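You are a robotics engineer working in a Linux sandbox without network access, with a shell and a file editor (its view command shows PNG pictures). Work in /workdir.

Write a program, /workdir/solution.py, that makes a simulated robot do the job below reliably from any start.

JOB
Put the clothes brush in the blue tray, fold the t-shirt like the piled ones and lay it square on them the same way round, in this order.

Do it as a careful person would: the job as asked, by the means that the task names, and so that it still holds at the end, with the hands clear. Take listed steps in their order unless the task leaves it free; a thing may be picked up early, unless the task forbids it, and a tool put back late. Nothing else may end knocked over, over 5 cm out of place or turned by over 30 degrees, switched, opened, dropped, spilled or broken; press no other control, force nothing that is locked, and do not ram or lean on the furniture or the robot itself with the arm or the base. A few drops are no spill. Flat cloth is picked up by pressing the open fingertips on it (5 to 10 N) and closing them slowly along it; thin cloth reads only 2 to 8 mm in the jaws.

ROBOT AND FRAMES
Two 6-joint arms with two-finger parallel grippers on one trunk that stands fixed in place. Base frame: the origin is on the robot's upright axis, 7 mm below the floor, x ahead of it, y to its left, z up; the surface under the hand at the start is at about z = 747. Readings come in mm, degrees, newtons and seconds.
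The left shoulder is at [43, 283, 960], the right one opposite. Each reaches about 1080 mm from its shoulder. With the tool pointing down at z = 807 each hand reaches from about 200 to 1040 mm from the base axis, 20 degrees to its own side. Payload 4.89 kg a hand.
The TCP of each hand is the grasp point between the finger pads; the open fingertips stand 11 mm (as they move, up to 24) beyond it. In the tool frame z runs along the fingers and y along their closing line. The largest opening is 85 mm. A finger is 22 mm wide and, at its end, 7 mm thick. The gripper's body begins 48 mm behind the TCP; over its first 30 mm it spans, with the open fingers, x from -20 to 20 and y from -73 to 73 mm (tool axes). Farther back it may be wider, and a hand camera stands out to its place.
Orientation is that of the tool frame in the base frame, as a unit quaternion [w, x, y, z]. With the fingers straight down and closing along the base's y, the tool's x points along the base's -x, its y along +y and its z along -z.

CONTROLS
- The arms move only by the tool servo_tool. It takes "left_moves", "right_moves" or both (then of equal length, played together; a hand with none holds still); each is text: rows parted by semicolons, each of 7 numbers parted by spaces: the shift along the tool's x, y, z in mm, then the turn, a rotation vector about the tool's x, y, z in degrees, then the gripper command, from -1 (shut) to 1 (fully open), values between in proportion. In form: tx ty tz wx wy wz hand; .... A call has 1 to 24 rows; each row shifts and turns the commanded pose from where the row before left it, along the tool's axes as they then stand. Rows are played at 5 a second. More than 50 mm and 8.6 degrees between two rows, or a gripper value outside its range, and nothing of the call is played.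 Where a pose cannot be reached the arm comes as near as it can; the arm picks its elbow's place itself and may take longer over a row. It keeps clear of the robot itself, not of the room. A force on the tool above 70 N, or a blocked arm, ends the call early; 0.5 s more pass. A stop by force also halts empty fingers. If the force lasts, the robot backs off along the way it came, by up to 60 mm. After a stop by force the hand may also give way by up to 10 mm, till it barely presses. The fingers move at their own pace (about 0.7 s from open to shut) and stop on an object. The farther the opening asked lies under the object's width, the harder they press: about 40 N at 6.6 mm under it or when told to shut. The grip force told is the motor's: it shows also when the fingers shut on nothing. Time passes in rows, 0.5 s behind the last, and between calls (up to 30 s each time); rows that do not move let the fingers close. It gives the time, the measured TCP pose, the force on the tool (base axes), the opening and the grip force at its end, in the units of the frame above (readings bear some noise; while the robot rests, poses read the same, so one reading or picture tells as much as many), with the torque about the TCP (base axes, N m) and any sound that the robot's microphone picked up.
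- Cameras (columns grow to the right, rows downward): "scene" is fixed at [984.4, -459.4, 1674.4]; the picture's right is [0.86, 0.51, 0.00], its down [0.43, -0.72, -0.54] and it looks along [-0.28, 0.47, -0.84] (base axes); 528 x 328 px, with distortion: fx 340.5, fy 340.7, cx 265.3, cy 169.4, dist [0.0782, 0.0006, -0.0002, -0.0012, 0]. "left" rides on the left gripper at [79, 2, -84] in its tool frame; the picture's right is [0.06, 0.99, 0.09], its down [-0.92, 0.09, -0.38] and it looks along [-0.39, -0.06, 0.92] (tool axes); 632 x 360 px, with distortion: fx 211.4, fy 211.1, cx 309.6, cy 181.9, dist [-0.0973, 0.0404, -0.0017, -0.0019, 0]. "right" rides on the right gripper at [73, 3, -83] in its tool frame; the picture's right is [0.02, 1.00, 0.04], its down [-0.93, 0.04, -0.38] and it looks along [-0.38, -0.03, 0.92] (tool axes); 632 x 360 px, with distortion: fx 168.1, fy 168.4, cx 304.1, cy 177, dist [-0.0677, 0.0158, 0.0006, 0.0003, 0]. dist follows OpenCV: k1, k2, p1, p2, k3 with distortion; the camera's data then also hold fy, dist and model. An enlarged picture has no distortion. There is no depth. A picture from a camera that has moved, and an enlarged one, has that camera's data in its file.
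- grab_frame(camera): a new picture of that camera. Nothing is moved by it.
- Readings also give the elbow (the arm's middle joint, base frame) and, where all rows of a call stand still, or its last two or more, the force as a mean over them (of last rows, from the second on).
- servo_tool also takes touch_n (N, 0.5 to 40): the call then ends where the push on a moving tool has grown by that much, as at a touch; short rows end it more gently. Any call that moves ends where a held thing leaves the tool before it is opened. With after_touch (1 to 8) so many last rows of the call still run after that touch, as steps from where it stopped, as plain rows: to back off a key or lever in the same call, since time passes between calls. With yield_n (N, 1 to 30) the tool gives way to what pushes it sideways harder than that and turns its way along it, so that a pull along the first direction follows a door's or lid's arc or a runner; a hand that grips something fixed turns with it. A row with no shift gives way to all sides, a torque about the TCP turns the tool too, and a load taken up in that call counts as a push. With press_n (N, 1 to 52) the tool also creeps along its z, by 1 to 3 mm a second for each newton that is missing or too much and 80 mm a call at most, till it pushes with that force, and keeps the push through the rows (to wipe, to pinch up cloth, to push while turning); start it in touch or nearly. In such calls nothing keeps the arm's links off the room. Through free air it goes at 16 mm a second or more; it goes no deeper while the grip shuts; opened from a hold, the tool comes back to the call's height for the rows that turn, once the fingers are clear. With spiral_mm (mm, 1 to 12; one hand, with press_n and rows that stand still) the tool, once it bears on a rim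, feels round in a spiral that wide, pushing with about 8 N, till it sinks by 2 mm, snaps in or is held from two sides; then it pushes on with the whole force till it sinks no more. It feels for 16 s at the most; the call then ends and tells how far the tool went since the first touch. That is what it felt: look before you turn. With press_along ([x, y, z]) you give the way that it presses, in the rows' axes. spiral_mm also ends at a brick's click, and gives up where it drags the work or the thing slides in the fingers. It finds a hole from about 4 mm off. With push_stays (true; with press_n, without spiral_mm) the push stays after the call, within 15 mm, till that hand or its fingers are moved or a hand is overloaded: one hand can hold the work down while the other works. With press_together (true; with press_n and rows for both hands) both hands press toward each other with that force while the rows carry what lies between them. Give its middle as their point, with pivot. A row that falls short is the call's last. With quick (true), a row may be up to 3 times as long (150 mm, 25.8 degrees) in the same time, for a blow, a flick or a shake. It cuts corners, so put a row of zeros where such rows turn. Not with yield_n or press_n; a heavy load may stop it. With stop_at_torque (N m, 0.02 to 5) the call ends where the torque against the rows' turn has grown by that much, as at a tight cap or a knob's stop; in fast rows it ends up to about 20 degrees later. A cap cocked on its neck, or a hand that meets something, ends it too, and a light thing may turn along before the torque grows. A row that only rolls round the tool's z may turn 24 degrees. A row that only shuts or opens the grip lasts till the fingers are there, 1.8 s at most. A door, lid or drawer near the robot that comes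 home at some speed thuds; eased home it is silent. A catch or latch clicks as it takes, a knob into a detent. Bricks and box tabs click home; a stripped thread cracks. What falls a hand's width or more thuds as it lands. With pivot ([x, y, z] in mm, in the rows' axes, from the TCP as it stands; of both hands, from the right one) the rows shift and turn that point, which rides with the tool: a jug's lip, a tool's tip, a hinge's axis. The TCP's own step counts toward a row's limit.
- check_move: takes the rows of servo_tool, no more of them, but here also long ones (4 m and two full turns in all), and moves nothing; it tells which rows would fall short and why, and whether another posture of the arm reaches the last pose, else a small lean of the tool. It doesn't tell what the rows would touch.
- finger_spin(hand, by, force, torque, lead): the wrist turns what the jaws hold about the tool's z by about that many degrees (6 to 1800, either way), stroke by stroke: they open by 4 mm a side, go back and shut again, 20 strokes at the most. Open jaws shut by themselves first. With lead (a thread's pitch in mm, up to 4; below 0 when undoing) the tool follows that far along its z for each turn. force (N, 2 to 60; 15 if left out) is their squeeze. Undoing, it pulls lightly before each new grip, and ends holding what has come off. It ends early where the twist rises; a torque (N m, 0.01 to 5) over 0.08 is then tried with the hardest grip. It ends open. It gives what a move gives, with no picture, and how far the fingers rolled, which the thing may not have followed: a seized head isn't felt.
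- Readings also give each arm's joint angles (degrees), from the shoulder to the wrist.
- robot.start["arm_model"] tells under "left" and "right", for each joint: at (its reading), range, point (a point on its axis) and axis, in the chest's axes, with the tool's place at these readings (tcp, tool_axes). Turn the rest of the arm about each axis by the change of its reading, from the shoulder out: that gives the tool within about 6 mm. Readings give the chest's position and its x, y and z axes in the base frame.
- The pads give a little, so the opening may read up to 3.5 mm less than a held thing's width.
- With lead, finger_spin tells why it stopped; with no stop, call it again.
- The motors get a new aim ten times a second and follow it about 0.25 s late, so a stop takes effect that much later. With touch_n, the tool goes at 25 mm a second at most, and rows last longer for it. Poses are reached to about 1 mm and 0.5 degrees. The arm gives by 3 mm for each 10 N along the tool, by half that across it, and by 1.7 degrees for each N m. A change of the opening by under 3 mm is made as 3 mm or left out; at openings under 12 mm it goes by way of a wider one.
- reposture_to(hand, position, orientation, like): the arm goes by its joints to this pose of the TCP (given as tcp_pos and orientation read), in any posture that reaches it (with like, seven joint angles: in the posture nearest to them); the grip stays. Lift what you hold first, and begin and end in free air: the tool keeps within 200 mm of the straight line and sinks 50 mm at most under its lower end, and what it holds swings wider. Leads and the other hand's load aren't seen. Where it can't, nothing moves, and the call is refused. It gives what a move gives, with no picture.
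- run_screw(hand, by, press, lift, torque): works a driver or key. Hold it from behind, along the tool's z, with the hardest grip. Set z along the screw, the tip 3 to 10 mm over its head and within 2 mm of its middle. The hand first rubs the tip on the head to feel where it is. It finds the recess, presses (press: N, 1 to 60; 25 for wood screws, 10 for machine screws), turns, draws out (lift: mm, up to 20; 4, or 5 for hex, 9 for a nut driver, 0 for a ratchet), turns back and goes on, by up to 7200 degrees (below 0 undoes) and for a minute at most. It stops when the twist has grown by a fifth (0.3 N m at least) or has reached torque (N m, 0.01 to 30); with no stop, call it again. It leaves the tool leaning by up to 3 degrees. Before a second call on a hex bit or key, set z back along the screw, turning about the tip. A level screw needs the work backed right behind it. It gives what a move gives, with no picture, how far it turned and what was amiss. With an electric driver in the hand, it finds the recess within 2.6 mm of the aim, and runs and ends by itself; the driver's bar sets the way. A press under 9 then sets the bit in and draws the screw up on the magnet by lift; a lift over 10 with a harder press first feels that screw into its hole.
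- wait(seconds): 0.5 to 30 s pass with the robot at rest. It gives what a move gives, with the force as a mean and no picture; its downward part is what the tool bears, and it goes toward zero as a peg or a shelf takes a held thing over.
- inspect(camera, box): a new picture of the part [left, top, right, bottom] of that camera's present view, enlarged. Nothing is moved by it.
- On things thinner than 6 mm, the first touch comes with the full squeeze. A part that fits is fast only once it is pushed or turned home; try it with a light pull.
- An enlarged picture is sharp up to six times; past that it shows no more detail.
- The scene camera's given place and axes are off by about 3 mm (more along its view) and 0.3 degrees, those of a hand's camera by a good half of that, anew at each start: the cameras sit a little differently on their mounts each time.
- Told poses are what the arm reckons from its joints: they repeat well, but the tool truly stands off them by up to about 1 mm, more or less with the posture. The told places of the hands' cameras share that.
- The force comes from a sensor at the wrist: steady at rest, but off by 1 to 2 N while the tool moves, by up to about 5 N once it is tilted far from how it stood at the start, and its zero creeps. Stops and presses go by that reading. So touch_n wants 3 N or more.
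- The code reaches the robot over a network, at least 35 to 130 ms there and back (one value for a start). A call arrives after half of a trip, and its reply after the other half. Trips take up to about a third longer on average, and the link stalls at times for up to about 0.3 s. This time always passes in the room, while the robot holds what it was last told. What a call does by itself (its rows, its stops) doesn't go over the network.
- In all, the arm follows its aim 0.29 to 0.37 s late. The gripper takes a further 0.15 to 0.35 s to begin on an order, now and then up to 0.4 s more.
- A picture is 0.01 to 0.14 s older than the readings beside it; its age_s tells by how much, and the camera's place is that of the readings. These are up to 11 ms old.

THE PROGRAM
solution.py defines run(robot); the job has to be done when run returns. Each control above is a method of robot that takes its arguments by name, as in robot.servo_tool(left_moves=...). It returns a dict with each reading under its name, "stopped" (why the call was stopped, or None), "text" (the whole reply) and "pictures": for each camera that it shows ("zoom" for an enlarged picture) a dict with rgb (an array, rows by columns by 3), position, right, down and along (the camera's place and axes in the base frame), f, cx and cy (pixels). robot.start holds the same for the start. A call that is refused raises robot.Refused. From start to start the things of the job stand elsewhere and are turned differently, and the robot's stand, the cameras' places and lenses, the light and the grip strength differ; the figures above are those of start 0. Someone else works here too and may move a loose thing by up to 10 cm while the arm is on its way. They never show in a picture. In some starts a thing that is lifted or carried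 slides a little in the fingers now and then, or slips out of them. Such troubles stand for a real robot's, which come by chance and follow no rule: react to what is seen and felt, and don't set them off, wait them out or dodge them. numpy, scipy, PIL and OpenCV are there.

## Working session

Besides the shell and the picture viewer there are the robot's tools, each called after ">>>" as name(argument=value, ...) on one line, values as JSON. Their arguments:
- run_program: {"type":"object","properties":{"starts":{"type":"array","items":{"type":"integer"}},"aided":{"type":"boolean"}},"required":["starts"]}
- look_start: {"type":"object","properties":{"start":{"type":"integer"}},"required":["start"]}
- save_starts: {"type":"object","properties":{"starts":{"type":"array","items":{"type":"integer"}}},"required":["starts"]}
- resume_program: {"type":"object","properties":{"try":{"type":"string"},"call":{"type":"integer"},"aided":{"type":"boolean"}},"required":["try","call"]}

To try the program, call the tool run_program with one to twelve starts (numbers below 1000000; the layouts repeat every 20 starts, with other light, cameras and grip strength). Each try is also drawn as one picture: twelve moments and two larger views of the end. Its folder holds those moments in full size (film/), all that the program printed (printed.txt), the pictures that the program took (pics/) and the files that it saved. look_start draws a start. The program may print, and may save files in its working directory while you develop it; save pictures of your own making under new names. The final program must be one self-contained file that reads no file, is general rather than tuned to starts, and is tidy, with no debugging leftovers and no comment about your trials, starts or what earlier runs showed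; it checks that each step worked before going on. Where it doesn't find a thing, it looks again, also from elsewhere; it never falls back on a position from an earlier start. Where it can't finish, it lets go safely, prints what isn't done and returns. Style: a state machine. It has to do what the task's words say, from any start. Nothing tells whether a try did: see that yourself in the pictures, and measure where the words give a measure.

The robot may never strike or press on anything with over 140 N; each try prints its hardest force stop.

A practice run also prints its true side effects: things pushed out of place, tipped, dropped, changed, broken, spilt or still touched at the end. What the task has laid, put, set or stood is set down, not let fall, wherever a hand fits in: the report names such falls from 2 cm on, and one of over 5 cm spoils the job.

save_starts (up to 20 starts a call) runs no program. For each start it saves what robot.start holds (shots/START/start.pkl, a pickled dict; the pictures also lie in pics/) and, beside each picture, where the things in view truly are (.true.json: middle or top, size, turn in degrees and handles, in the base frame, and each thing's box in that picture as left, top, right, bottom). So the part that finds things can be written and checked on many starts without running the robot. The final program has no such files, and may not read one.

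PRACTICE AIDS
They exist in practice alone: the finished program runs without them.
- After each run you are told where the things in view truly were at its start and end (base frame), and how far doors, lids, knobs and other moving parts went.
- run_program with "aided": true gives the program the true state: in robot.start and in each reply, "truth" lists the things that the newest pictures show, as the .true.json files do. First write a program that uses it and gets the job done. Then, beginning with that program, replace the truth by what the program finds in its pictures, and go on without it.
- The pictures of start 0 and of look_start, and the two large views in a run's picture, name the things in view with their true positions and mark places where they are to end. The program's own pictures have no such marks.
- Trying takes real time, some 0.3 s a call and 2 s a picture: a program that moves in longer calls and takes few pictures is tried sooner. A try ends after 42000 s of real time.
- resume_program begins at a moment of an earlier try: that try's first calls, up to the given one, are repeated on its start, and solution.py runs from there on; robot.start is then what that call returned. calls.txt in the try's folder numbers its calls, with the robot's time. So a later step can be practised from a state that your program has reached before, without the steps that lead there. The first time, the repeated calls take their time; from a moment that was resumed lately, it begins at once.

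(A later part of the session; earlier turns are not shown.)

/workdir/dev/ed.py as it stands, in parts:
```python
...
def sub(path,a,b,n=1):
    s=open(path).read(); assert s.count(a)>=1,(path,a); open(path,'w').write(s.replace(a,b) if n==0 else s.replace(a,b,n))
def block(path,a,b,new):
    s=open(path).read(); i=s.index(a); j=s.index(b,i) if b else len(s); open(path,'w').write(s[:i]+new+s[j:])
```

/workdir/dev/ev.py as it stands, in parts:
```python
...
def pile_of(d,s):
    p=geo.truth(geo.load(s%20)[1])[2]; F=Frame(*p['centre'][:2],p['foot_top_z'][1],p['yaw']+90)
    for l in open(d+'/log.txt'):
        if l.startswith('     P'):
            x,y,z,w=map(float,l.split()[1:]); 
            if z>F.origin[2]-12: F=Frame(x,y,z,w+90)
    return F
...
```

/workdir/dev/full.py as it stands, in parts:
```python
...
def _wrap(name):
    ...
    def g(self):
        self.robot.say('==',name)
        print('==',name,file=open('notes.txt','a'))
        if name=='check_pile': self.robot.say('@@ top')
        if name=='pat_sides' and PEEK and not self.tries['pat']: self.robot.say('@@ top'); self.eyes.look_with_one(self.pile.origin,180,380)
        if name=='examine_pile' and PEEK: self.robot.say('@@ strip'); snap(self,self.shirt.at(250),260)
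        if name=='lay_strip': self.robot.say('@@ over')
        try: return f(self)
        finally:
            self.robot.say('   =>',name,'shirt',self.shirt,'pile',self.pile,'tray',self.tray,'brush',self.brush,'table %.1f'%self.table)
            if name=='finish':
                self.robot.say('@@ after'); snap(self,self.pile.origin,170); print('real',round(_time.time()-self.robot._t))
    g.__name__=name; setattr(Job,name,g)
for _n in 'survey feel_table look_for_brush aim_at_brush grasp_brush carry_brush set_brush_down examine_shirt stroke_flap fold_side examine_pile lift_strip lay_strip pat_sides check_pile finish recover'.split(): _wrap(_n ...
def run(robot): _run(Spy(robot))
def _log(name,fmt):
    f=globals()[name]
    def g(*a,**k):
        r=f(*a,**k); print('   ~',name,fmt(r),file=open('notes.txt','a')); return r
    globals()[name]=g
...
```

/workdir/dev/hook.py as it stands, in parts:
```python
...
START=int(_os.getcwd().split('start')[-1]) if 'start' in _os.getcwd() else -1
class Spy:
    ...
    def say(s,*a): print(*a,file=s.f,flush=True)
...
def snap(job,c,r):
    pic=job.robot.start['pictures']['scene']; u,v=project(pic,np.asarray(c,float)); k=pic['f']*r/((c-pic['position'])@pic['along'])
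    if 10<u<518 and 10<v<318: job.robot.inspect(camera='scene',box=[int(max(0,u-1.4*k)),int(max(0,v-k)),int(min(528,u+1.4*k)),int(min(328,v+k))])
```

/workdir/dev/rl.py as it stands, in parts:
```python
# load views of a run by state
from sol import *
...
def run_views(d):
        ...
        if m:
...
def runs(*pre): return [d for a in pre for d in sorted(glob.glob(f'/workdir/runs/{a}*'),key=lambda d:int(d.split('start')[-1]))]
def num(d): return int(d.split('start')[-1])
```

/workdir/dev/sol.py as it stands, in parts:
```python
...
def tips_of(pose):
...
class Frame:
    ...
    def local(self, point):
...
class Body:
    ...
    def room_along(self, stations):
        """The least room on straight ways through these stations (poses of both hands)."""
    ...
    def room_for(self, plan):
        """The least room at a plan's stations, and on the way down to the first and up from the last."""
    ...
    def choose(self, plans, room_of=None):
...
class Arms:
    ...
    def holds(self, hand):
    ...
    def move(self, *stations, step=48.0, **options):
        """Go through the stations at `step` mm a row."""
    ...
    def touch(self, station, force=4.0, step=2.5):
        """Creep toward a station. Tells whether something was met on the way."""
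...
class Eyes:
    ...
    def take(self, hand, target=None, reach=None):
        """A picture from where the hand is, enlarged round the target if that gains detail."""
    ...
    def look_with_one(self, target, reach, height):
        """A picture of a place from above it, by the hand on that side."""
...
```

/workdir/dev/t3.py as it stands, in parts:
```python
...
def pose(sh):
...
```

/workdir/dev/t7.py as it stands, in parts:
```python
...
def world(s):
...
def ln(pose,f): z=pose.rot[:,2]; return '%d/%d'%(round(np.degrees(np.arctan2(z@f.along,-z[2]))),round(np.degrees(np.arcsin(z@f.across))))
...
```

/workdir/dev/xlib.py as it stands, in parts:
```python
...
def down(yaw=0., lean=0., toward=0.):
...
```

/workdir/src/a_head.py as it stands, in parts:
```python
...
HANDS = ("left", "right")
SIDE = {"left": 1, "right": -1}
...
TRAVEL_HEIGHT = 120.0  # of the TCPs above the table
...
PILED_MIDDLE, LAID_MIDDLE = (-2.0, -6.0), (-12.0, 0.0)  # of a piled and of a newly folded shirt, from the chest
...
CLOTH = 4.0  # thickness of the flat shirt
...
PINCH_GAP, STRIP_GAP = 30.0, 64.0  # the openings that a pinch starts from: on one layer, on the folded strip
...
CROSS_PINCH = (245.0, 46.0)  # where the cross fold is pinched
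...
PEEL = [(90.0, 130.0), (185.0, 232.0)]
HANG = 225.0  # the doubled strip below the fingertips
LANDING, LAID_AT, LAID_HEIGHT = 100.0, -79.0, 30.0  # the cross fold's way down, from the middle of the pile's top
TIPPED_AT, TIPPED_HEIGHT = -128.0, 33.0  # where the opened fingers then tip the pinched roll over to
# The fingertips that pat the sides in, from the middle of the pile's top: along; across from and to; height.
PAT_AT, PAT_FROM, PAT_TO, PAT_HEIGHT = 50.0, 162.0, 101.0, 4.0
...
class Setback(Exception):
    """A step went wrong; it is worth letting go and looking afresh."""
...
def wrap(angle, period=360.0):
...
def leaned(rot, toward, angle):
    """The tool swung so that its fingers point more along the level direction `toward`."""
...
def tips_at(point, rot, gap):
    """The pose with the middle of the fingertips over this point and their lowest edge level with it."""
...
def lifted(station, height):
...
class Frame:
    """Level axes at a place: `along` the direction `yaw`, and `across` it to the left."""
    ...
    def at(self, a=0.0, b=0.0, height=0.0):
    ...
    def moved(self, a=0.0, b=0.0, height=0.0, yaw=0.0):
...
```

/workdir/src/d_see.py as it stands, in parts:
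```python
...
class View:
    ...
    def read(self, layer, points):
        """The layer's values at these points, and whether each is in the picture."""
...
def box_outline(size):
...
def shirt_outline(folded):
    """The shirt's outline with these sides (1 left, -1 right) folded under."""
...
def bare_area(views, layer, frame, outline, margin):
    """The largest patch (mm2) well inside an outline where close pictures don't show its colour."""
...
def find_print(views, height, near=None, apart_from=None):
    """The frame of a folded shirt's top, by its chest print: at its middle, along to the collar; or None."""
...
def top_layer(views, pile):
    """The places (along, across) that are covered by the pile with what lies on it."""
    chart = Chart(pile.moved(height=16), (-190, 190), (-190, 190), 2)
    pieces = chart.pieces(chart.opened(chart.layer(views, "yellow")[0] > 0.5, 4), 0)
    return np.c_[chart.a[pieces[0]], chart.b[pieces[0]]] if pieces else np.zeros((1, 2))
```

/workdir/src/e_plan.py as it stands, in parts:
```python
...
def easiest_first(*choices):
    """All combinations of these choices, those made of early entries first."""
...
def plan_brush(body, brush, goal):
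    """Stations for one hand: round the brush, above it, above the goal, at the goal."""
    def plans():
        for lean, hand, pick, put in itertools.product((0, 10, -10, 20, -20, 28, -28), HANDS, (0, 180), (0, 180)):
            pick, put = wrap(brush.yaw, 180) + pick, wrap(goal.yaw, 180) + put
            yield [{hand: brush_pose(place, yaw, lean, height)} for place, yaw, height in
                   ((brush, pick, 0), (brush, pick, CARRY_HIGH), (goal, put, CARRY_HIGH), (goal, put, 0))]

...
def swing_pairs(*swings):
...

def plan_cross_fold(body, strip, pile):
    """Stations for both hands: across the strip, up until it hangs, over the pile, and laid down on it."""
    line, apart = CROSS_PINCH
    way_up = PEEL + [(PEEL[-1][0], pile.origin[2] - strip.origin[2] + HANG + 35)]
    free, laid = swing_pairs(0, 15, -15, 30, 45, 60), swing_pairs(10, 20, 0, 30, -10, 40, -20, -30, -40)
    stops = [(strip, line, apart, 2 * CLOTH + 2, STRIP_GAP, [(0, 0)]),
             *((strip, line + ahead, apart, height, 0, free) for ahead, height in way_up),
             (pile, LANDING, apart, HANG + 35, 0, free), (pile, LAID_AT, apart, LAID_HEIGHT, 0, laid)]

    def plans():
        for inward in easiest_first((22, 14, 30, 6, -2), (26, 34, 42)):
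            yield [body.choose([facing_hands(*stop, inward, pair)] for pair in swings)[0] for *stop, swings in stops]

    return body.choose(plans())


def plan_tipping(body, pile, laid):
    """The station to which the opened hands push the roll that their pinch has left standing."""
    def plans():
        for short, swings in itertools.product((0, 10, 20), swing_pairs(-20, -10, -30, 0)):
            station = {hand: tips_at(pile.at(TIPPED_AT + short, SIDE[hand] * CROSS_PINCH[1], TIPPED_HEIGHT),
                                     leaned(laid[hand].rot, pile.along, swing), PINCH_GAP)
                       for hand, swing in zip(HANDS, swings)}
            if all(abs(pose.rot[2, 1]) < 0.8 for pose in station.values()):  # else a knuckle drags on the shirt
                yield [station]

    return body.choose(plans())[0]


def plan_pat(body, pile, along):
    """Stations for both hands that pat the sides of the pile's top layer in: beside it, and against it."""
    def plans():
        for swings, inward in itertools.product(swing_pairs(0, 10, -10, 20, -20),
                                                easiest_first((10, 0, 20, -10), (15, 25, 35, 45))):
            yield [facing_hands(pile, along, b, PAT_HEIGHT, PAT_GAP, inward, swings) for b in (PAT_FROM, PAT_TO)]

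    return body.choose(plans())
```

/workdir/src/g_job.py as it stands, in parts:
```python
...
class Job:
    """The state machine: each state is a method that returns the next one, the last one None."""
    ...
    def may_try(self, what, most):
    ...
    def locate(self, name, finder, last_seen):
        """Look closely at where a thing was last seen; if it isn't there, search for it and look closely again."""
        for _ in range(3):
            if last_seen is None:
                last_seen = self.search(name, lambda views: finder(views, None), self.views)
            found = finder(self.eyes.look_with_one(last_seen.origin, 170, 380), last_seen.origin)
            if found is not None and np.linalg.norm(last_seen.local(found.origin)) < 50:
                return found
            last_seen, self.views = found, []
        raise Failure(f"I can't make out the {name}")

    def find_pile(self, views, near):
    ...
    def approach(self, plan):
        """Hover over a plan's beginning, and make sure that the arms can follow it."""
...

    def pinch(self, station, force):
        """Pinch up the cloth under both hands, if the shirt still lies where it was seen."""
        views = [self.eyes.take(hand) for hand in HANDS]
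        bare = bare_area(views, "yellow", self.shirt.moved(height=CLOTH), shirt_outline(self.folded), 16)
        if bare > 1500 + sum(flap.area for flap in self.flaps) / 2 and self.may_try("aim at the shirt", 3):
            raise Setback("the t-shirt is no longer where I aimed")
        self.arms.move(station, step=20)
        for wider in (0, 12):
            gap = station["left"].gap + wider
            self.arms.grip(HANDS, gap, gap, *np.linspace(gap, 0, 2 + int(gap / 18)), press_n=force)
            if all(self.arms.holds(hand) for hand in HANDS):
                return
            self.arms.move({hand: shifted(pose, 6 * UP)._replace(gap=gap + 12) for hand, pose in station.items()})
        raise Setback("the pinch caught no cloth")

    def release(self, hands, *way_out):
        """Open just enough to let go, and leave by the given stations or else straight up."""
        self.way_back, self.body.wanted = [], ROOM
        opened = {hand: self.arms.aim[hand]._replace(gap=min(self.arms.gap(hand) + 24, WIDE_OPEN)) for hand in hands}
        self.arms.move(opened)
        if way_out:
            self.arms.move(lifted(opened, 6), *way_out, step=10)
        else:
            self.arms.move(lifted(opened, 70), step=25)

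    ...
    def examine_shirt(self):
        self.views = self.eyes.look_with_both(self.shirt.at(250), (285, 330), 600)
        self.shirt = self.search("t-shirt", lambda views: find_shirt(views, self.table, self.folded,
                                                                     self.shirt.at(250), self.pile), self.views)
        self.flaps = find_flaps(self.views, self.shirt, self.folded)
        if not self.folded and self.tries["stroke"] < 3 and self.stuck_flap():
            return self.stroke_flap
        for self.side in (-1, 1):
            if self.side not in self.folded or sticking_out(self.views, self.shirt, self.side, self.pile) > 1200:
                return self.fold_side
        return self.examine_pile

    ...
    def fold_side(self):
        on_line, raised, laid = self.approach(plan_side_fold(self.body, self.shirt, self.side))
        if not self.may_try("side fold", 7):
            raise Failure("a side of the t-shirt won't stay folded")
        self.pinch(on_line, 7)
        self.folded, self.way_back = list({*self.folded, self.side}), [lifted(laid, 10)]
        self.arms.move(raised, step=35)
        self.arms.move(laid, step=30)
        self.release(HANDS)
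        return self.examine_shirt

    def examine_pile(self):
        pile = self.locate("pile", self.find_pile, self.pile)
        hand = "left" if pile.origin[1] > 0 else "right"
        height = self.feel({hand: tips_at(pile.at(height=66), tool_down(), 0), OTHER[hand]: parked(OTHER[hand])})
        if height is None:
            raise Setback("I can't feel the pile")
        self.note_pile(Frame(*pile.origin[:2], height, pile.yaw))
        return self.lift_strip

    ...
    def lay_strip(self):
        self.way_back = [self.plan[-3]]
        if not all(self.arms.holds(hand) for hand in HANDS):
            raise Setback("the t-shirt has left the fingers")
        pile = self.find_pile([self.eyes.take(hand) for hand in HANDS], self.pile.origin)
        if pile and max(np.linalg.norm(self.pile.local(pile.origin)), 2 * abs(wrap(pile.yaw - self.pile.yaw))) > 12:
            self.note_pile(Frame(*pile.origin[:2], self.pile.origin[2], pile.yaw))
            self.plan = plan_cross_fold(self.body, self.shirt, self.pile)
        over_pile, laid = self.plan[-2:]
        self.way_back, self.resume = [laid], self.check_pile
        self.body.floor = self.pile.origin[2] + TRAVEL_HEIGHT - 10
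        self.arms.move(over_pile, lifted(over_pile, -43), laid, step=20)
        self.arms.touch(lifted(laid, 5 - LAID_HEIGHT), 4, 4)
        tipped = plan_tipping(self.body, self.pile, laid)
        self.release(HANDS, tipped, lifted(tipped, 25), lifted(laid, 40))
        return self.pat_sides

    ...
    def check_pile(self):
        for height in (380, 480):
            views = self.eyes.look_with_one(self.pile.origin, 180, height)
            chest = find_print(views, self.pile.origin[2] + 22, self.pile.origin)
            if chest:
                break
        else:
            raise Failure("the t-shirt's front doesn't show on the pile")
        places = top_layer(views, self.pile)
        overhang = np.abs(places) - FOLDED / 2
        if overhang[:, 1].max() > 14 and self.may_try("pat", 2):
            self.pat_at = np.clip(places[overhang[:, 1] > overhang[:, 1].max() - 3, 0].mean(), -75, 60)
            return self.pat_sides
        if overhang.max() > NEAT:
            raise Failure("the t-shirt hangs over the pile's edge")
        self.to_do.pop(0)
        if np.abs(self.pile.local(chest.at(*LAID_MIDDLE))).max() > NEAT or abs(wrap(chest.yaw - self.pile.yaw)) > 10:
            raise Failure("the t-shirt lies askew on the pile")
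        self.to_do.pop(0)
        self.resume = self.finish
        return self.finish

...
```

```bash
cd /workdir; rm -rf dev/src_direct; cp -r src dev/src_direct; cd dev; python3 - <<'E'
from ed import *
sub('src/a_head.py','# The fingertips that pat','''PACKET_AT = 330.0  # the middle of the folded shirt on the table, from where the hem was
PACKET_PINCH, PACKET_GAP, PACKET_SWING = 20.0, 50.0, 6.0  # the pinch on it: from its cross fold, opening, lean
# The fingertips that pat''')
block('src/e_plan.py','def plan_cross_fold','    def plans():\n        for inward in easiest_first((22','''def plan_laying(body, line, gap, swing, goal):
    """Stations for both hands: on a line across the shirt, up until it hangs, over the goal, and laid down there."""
    apart = CROSS_PINCH[1]
    way_up = PEEL + [(PEEL[-1][0], goal.origin[2] - line.origin[2] + HANG + 35)]
    free, laid = swing_pairs(0, 15, -15, 30, 45, 60), swing_pairs(10, 20, 0, 30, -10, 40, -20, -30, -40)
    stops = [(line, 0, apart, 2 * CLOTH + 2, gap, [(swing, swing)]),
             *((line, ahead, apart, height, 0, free) for ahead, height in way_up),
             (goal, LANDING, apart, HANG + 35, 0, free), (goal, LAID_AT, apart, LAID_HEIGHT, 0, laid)]

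''')
block('src/e_plan.py','def plan_tipping','def plan_pat','''def plan_tipping(body, goal, laid):
    """Stations for the opened hands: they push over the roll that their pinch has left standing, and rise from it."""
    def plans():
        for short, swings in itertools.product((0, 10, 20), swing_pairs(-20, -10, -30, 0)):
            station = {hand: tips_at(goal.at(TIPPED_AT + short, SIDE[hand] * CROSS_PINCH[1], TIPPED_HEIGHT),
                                     leaned(laid[hand].rot, goal.along, swing), PINCH_GAP)
                       for hand, swing in zip(HANDS, swings)}
            if all(abs(pose.rot[2, 1]) < 0.8 for pose in station.values()):  # else a knuckle drags on the shirt
                yield [station]

    tipped, = body.choose(plans())
    return [tipped, lifted(tipped, 25), lifted({hand: laid[hand]._replace(gap=PINCH_GAP) for hand in HANDS}, 40)]


''')
sub('src/d_see.py','''else np.zeros((1, 2))
''','''else np.zeros((1, 2))


def find_packet(views, table, near, pile):
    """The frame of the folded shirt on the table, at its middle and along to the collar; or None."""
    chest = find_print(views, table + 22, near, pile.origin)
    if chest is None:
        return None
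    rough = Frame(*chest.at(*LAID_MIDDLE)[:2], table, chest.yaw)
    middle, _, yaw = cv2.minAreaRect(np.float32(top_layer(views, rough)))
    return rough.moved(*middle, yaw=wrap(yaw, 90))


def fold_edge(places, packet):
    """The frame at the middle of the cross fold of a folded shirt that covers these places."""
    ends = [places[np.abs(places[:, 1] - b) < 2, 0].min(initial=0) for b in range(-60, 61, 10)]
    across = places[np.abs(places[:, 0] - np.median(ends) - 40) < 20, 1]
    return packet.moved(np.median(ends), across.mean())
''')
block('src/g_job.py','    def pinch(self','        self.arms.move(station, step=20)','''    def pinch(self, station, force, place, outline):
        """Pinch up the cloth under both hands, if it still fills the outline in which it was seen."""
        views = [self.eyes.take(hand) for hand in HANDS]
        bare = bare_area(views, "yellow", place.moved(height=CLOTH), outline, 16)
        if bare > 1500 + sum(flap.area for flap in self.flaps) / 2 and self.may_try("aim at the shirt", 3):
            raise Setback("the t-shirt is no longer where I aimed")
''')
sub('src/g_job.py','    def release(self','''    def lift_across(self, plan, place, outline):
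        """Pinch the shirt across its width, and bring it hanging to where the plan lays it down."""
        self.plan = self.approach(plan)
        across, *way_up, over_goal, _ = plan
        self.pinch(across, 8, place, outline)
        self.arms.move(*way_up, step=25)
        self.arms.move(over_goal, step=30)
        self.way_back = way_up[-1:]
        if not all(self.arms.holds(hand) for hand in HANDS):
            raise Setback("the t-shirt has left the fingers")

    def lay_down(self, goal):
        """Land the hanging shirt's ends, draw it back flat over the goal, and let go."""
        over_goal, laid = self.plan[-2:]
        self.way_back = [laid]
        self.arms.move(over_goal, lifted(over_goal, -43), laid, step=20)
        self.arms.touch(lifted(laid, 5 - LAID_HEIGHT), 4, 4)
        self.release(HANDS, *plan_tipping(self.body, goal, laid))

    def release(self''')
sub('src/g_job.py','self.pinch(on_line, 7)','self.pinch(on_line, 7, self.shirt, shirt_outline(self.folded))')
sub('src/g_job.py','''                return self.fold_side
        return self.examine_pile''','''                return self.fold_side
        return self.fold_across''')
sub('src/g_job.py','    def examine_pile(self','''    def fold_across(self):
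        self.packet = self.shirt.moved(PACKET_AT)
        plan = plan_laying(self.body, self.shirt.moved(CROSS_PINCH[0]), STRIP_GAP, 0, self.packet)
        self.lift_across(plan, self.shirt, shirt_outline(self.folded))
        self.resume = self.examine_packet
        self.lay_down(self.packet)
        return self.examine_packet

    def examine_packet(self):
        self.packet = self.locate("folded t-shirt", lambda views, near: find_packet(views, self.table, near, self.pile),
                                  self.packet)
        places = top_layer(self.close_up, self.packet)
        self.edge, self.size = fold_edge(places, self.packet), np.ptp(places, axis=0)
        self.to_do.pop(0)
        self.resume = self.examine_pile
        return self.examine_pile

    def examine_pile(self''')
block('src/g_job.py','        return self.lift_strip','        pile = self.find_pile([self.eyes.take','''        return self.lift_packet

    def plan_stacking(self):
        return plan_laying(self.body, self.edge.moved(PACKET_PINCH), PACKET_GAP, PACKET_SWING, self.pile)

    def lift_packet(self):
        self.lift_across(self.plan_stacking(), self.packet, box_outline(self.size - 20))
        return self.lay_packet

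    def lay_packet(self):
''')
block('src/g_job.py','            self.plan = plan_cross_fold','        return self.pat_sides','''            self.plan = self.plan_stacking()
        self.resume = self.check_pile
        self.body.floor = self.pile.origin[2] + TRAVEL_HEIGHT - 10
        self.lay_down(self.pile)
''')
sub('src/g_job.py','''hangs over the pile's edge")
        self.to_do.pop(0)
''','''hangs over the pile's edge")
''')
sub('src/g_job.py','''            found = finder(self.eyes.look_with_one(last_seen.origin, 170, 380), last_seen.origin)
''','''            self.close_up = self.eyes.look_with_one(last_seen.origin, 170, 380)
            found = finder(self.close_up, last_seen.origin)
''')
s=open('dev/full.py').read()
s=s.replace('examine_pile lift_strip lay_strip','fold_across examine_packet examine_pile lift_packet lay_packet')
s=s.replace("if name=='examine_pile' and PEEK: self.robot.say('@@ strip'); snap(self,self.shirt.at(250),260)","if name=='examine_packet': self.robot.say('@@ packet',*self.packet.origin,self.packet.yaw)")
s=s.replace("if name=='lay_strip': self.robot.say('@@ over')","if name=='lay_packet': self.robot.say('@@ over'); snap(self,self.pile.at(100,0,140),200)")
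s+='''_log('fold_edge',repr); _log('find_packet',repr); _log('lies_there',int)
_pinch=Job.pinch
def _p(self,station,force,place,outline):
    _pinch(self,station,force,place,outline)
    if len(outline)==4: self.robot.say('@@ pinched'); snap(self,place.at(-60),150)
Job.pinch=_p
_lay=Job.lay_down
def _l(self,goal):
    if goal is not self.pile: self.robot.say('@@ hang'); snap(self,goal.at(100,0,140),200)
    _lay(self,goal)
Job.lay_down=_l
'''
open('dev/full.py','w').write(s)
open('dev/var.py','w').write('''PACKET_PINCH,PACKET_GAP,PACKET_SWING=[(20,50,6),(13,36,6),(27,64,6),(15,50,28)][[514,534,554,574, 512,532,552,572, 519,539,559,579].index(START)%4]
''')
E
cd ..; ./build.sh dev/hook.py dev/full.py dev/var.py; cat dev/t15.py | head -40; cat dev/t7.py | head -20
```

```text
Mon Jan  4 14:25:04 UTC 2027
from t7 import *
for s in range(20):
    B,S,br,T,L=world(s); t=time.time()
    pl=plan_cross_fold(B,S,L); pl.append(plan_tipping(B,L,pl[-1])); print(round(L.local(tips_of(pl[-1]["left"]))[0]),end=" "); r=B.room_for(pl); print(s,', '.join(' '.join(ln(st[h],f) for h in HANDS)+' r%d'%B.room(st) for st,f in zip(pl[-3:],(L,L,L)))+f' r{r:.0f} {B.room_along(pl):.0f}','%.1fs'%(time.time()-t))
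from sol import *
import geo,t3,time
def world(s):
    d,t=geo.load(s); b,sh,p,tr=geo.truth(t); zt=b['foot_top_z'][0]; P=t3.pose(sh); B=Body(d); B.floor=zt+120
    S=Frame(P[0],P[1],zt,np.degrees(P[2])); br=Frame(*b['centre'][:2],zt,b['yaw']); T=Frame(*tr['centre'][:2],zt,tr['yaw']); L=Frame(*p['centre'][:2],zt+62,p['yaw']+90)
    B.avoid('pile',L.moved(height=-62),[244,215,62]); B.avoid('tray',T,TRAY)
    return B,S,br,T,L
def ln(pose,f): z=pose.rot[:,2]; return '%d/%d'%(round(np.degrees(np.arctan2(z@f.along,-z[2]))),round(np.degrees(np.arcsin(z@f.across))))
if __name__=='__main__':
  for s in range(20):
    B,S,br,T,L=world(s); t=time.time()
    pl=plan_brush(B,br,T); r=B.room_for(pl); h=list(pl[0])[0]; out=f'{s:2d} brush {h[0]} {ln(pl[0][h],br)} r{r:.0f}'
    for side in (1,-1):
        pl=plan_side_fold(B,S,side); r=B.room_for(pl); out+=f' | s{side} '+' '.join(ln(pl[0][h],S) for h in HANDS)+f' far={list(pl[0])[0][0]} r{r:.0f}'
    pl=plan_cross_fold(B,S,L); r=B.room_for(pl); out+=' | x '+', '.join(' '.join(ln(st[h],f) for h in HANDS) for st,f in zip(pl,(S,S,L,L)))+f' r{r:.0f} {B.room_along(pl):.0f}'
    print(out,'%.1fs'%(time.time()-t))
```

```bash
cd /workdir/dev; cat > t17.py <<'E'
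from t7 import *
from multiprocessing import Pool
def one(s):
    B,S,br,T,L=world(s); t=time.time(); K=S.moved(PACKET_AT); out=f'{s}'
    for line,gap,sw,goal in ((S.moved(245),64,0,K),(K.moved(-100),50,6,L),(K.moved(-105),50,28,L)):
        pl=plan_laying(B,line,gap,sw,goal); pl=pl+plan_tipping(B,goal,pl[-1])
        out+=' | tip %d '%goal.local(tips_of(pl[-3]["left"]))[0]+' '.join(ln(pl[i][h],goal) for i in (-4,-3) for h in HANDS)+f' r{B.room_for(pl):.0f} {B.room_along(pl):.0f}'
    return out+' %.1fs'%(time.time()-t)
with Pool(4) as p:
    for o in p.map(one,range(20)): print(o)
E
python3 t17.py; cat > t18.py <<'E'
from rl import *
from ev import pile_of
for d in runs('024'):
    s=num(d); F=pile_of(d,s); V=[[v for v in run_views(d) if v[0]=='check_pile'][-1][3]()]
    K=find_packet(V,F.origin[2],F.origin,Frame(0,0,0)); pl=top_layer(V,K); E=fold_edge(pl,K)
    print(s,F.local(K.origin).round(),round(K.yaw-F.yaw,1),np.ptp(pl,axis=0),F.local(E.origin).round(),bare_area(V,'yellow',K.moved(height=4),box_outline(np.ptp(pl,axis=0)-20),16))
E
python3 t18.py; python3 t13.py 024 023
```

```text
0 | tip -127 10/-22 10/26 -10/-22 -10/26 r55 57 | tip -127 10/-22 10/26 -10/-22 -10/26 r58 59 | tip -127 10/-22 10/26 -10/-22 -10/26 r58 59 0.6s
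1 | tip -128 10/-22 10/26 -10/-22 -10/26 r55 57 | tip -127 0/-22 -10/26 -30/-22 -40/26 r46 46 | tip -127 0/-22 -10/26 -30/-22 -40/26 r46 46 0.3s
2 | tip -128 10/-22 10/26 -10/-22 -10/26 r55 57 | tip -127 10/-22 10/26 -10/-22 -10/26 r56 56 | tip -127 10/-22 10/26 -10/-22 -10/26 r56 56 0.3s
3 | tip -127 10/-22 10/26 -10/-22 -10/26 r55 57 | tip -128 0/-22 10/26 -20/-22 -10/26 r58 59 | tip -128 0/-22 10/26 -20/-22 -10/26 r58 59 0.3s
4 | tip -127 10/-22 10/26 -10/-22 -10/26 r55 57 | tip -127 0/-22 10/26 -20/-22 -10/26 r58 59 | tip -127 0/-22 10/26 -20/-22 -10/26 r58 59 0.2s
5 | tip -128 10/-22 10/26 -10/-22 -10/26 r55 57 | tip -108 -40/-22 -40/26 -50/-22 -50/26 r28 28 | tip -108 -40/-22 -40/26 -50/-22 -50/26 r28 28 0.5s
6 | tip -128 10/-22 10/26 -10/-22 -10/26 r55 57 | tip -127 10/-22 10/26 -10/-22 -20/26 r55 55 | tip -127 10/-22 10/26 -10/-22 -20/26 r55 55 0.3s
7 | tip -128 10/-22 10/26 -10/-22 -10/26 r55 57 | tip -128 0/-22 0/26 -30/-22 -30/26 r52 52 | tip -128 0/-22 0/26 -30/-22 -30/26 r52 52 0.4s
8 | tip -127 10/-22 10/26 -10/-22 -10/26 r55 57 | tip -127 10/-22 10/26 -10/-22 -10/26 r55 55 | tip -127 10/-22 10/26 -10/-22 -10/26 r55 55 0.3s
9 | tip -127 10/-22 10/26 -10/-22 -10/26 r55 57 | tip -128 0/-22 10/26 -30/-22 -20/26 r51 51 | tip -128 0/-22 10/26 -30/-22 -20/26 r51 51 0.4s
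10 | tip -127 10/-22 10/26 -10/-22 -10/26 r55 57 | tip -108 -20/-22 -40/26 -50/-22 -50/26 r42 42 | tip -108 -20/-22 -40/26 -50/-22 -50/26 r42 42 0.6s
11 | tip -128 10/-22 10/26 -10/-22 -10/26 r55 57 | tip -127 -20/-22 -10/26 -40/-22 -40/26 r51 51 | tip -127 -20/-22 -10/26 -40/-22 -40/26 r51 51 0.4s
12 | tip -127 10/-22 10/26 -10/-22 -10/26 r55 57 | tip -128 -10/-22 10/26 -30/-22 -10/26 r58 58 | tip -128 -10/-22 10/26 -30/-22 -10/26 r58 59 0.4s
13 | tip -128 10/-22 10/26 -10/-22 -10/26 r55 57 | tip -127 -10/-22 -10/26 -30/-22 -30/26 r58 59 | tip -127 -10/-22 -10/26 -30/-22 -30/26 r58 59 0.4s
14 | tip -127 10/-22 10/26 -10/-22 -10/26 r55 57 | tip -128 10/-22 10/26 -10/-22 -10/26 r58 59 | tip -128 10/-22 10/26 -10/-22 -10/26 r58 59 0.3s
15 | tip -128 10/-22 10/26 -10/-22 -10/26 r55 57 | tip -127 10/-22 10/26 -10/-22 -10/26 r58 59 | tip -127 10/-22 10/26 -10/-22 -10/26 r58 59 0.3s
16 | tip -128 10/-22 10/26 -10/-22 -10/26 r55 57 | tip -128 10/-22 10/26 -10/-22 -10/26 r58 59 | tip -128 10/-22 10/26 -10/-22 -10/26 r58 59 0.3s
17 | tip -127 10/-22 10/26 -10/-22 -10/26 r55 57 | tip -128 0/-22 10/26 -20/-22 -10/26 r58 59 | tip -128 0/-22 10/26 -20/-22 -10/26 r58 59 0.2s
18 | tip -127 10/-22 10/26 -10/-22 -10/26 r55 57 | tip -127 10/-22 10/26 -10/-22 -10/26 r58 59 | tip -127 10/-22 10/26 -10/-22 -10/26 r58 59 0.2s
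19 | tip -128 10/-22 10/26 -10/-22 -10/26 r55 57 | tip -127 10/-22 10/26 -10/-22 -10/26 r58 59 | tip -127 10/-22 10/26 -10/-22 -10/26 r58 59 0.2s
481 [-15.   1.] 1.1 [250. 228.] [-139.    1.] 0
483 [-12.  -5.] 1.3 [260. 222.] [-138.   -8.] 0
485 [-18.   0.] -1.3 [252. 224.] [-138.   -2.] 0
489 [-3.  0.] -1.2 [250. 212.] [-125.    2.] 0
490 [-10.  -1.] 1.6 [242. 208.] [-124.   -3.] 0
492 [-5. -2.] -2.6 [240. 220.] [-121.    0.] 0
494 [0. 0.] 0.5 [240. 220.] [-118.    2.] 0
496 [-4. -5.] 0.9 [232. 204.] [-118.   -5.] 0
497 [-0. -1.] 3.3 [244. 220.] [-121.   -1.] 0
498 [-2. -2.] 0.9 [252. 224.] [-126.   -3.] 0
503 [-9.  2.] 1.1 [256. 204.] [-135.    2.] 0
516 [-8. -0.] 2.3 [256. 222.] [-134.   -5.] 0
481 T  -1  -1   0| -0   1   0 B  -1   0  -1| -1   0  -1| -0  -0  -1 lies 1 bare 0 end T  -1   1   0 B  -2   2   0 S  -1  -2  -0
483 T   1  -4   0|  1   0   0 B  -2  -1  -4| -4   1  -1|  1  -2  -0 lies 1 bare 0 end T   1   0   0 B   4  -2  -0 S  -3  -0   0
485 T   1  -0  -1|  2   1  -0 B  -1  -0   0| -0   0  -1|  3  -3  -1 lies 1 bare 0 end T   2   1  -0 B   8   2  -0 S  -4   0   0
489 T   3  -2   1| -0  -0   0 B   3  -1  -1|  1  -0   0| -2   0  -0 lies 1 bare 0 end T  -0  -0   0 B   1   2  -0 S   0  -5   0
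490 T  -0  -4  -1|  2  -2  -1 B  -0  -3   0|  0  -1   0| -1  -1   0 lies 1 bare 0 end T   2  -2  -0 B  -2  -8   0 S  -3  -1   0
492 T  -4  -9  -2|  1  -0  -0 B   0  -1   0|  0   0   0|  1  -0   0 lies 1 bare 0 end T   1  -1  -0 B   3  -1  -0 S  -0  -2   0
494 T   0  -1   0| -1   1   0 B  -4   2   0| -2   2   0| -1  -1   0 lies 1 bare 0 end T  -1   1   0 B  -3   2  -0 S  -0   1  -0
496 T  -1  -2   0|  1   0   0 B  -1   3   0| -1   2   0| -1  -0  -0 lies 1 bare 0 end T   1  -0  -0 B   9  -2  -0 S   0  -0   0
497 T  -2  -7  -1| -2  -1  -0 B  -3   2   1| -1   1   0|  1   1   1 lies 1 bare 0 end T  -2  -1  -0 B   1  -4  -0 S  -4   3  -0
498 T   1  -2   0| -0   3   0 B  -1   6   0| -1   2   0| -3   2   1 lies 1 bare 0 end T  -0   3   0 B   1   5  -0 S  -0   3  -0
503 T  -3  -1   0| -2   0  -0 B  -4  -1  -4| -3  -1  -2|  1   1  -1 lies 1 bare 0 end T  -2   0  -0 B  -0   1   0 S  -4   1  -0
516 T  -6  -1  -0|  0   2   0 B  -3  -1   0| -1  -1   0| -3   1   0 lies 1 bare 0 end T  -0   2   0 B   2   4   0 S   1   0  -0
463 T  -0   6   1|  0   2   0 B  -2   0  -0| -1   0   0|  4  -0   0 lies 1 bare 0 end T   0   2   0 B  -4   3   1 S   2   1  -0
464 T  -4   1   0|  1  -1  -0 B   3   5   1|  2   2   0| -0   1   0 lies 1 bare 0 end T   1  -0  -0 B   6  -3   0 S  -1  -2  -0
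465 T  -2  -0  -0|  1   1  -0 B  -3  -1   0| -2  -1  -0|  3   0  -1 lies 1 bare 0 end T   1   1  -0 B   7   1  -1 S  -5  -2   1
468 T   0  -2   1|  1   1   1 B  -3   1   0| -1   1   0|  1  -1  -0 lies 1 bare 0 end T   2   1   1 B   1   0  -0 S  -0  -2   0
469 T   1  -4   0|  2  -1   0 B  -5   0   1| -3   1   0| -0   2  -0 lies 1 bare 0 end T   2  -2   0 B  11  -3  -1 S  -5  -4  -0
470 T  -3  -3  -2| -1  -0  -0 B  -2  -2   0| -3  -0   0|  0   1   0 lies 1 bare 0 end T  -1  -0  -0 B  -3  -2   0 S  -0  -1   0
471 T  -7  -2  -1| -2   0   0 B   0   0   1|  1   1   1|  2   1   1 lies 1 bare 0 end T  -2  -0   0 B  -6  -1  -0 S   2   2   0
472 T   3  -4  -1|  2   1  -1 B  -2   1   0| -1  -0   0|  2  -2   0 lies 1 bare 0 end T   2   1  -1 B   4   2  -0 S  -1  -0   0
474 T   3  -3   0|  1   2   0 B  -3  -2   1| -3  -1   1| -0   2  -0 lies 1 bare 0 end T   2   1   0 B  -2   2   0 S  -1   0  -0
475 T   1  -6   1|  1  -2  -0 B  -4  -2   1| -4  -2   0| -1  -2   1 lies 1 bare 0 end T   2  -2  -0 B  -1  -4  -1 S  -3  -4   0
476 T  -4   1  -0| -1   2  -0 B   0   1   0|  0   1   0| -2   0   0 lies 1 bare 0 end T  -1   2  -0 B  -3   3  -0 S   3  -0   0
478 T   5  -4   0|  3  -3   0 B   1   3   0|  1   2   0|  1   2   1 lies 1 bare 0 end T   3  -3   0 B   5  -7   1 S  -1  -3   0
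```

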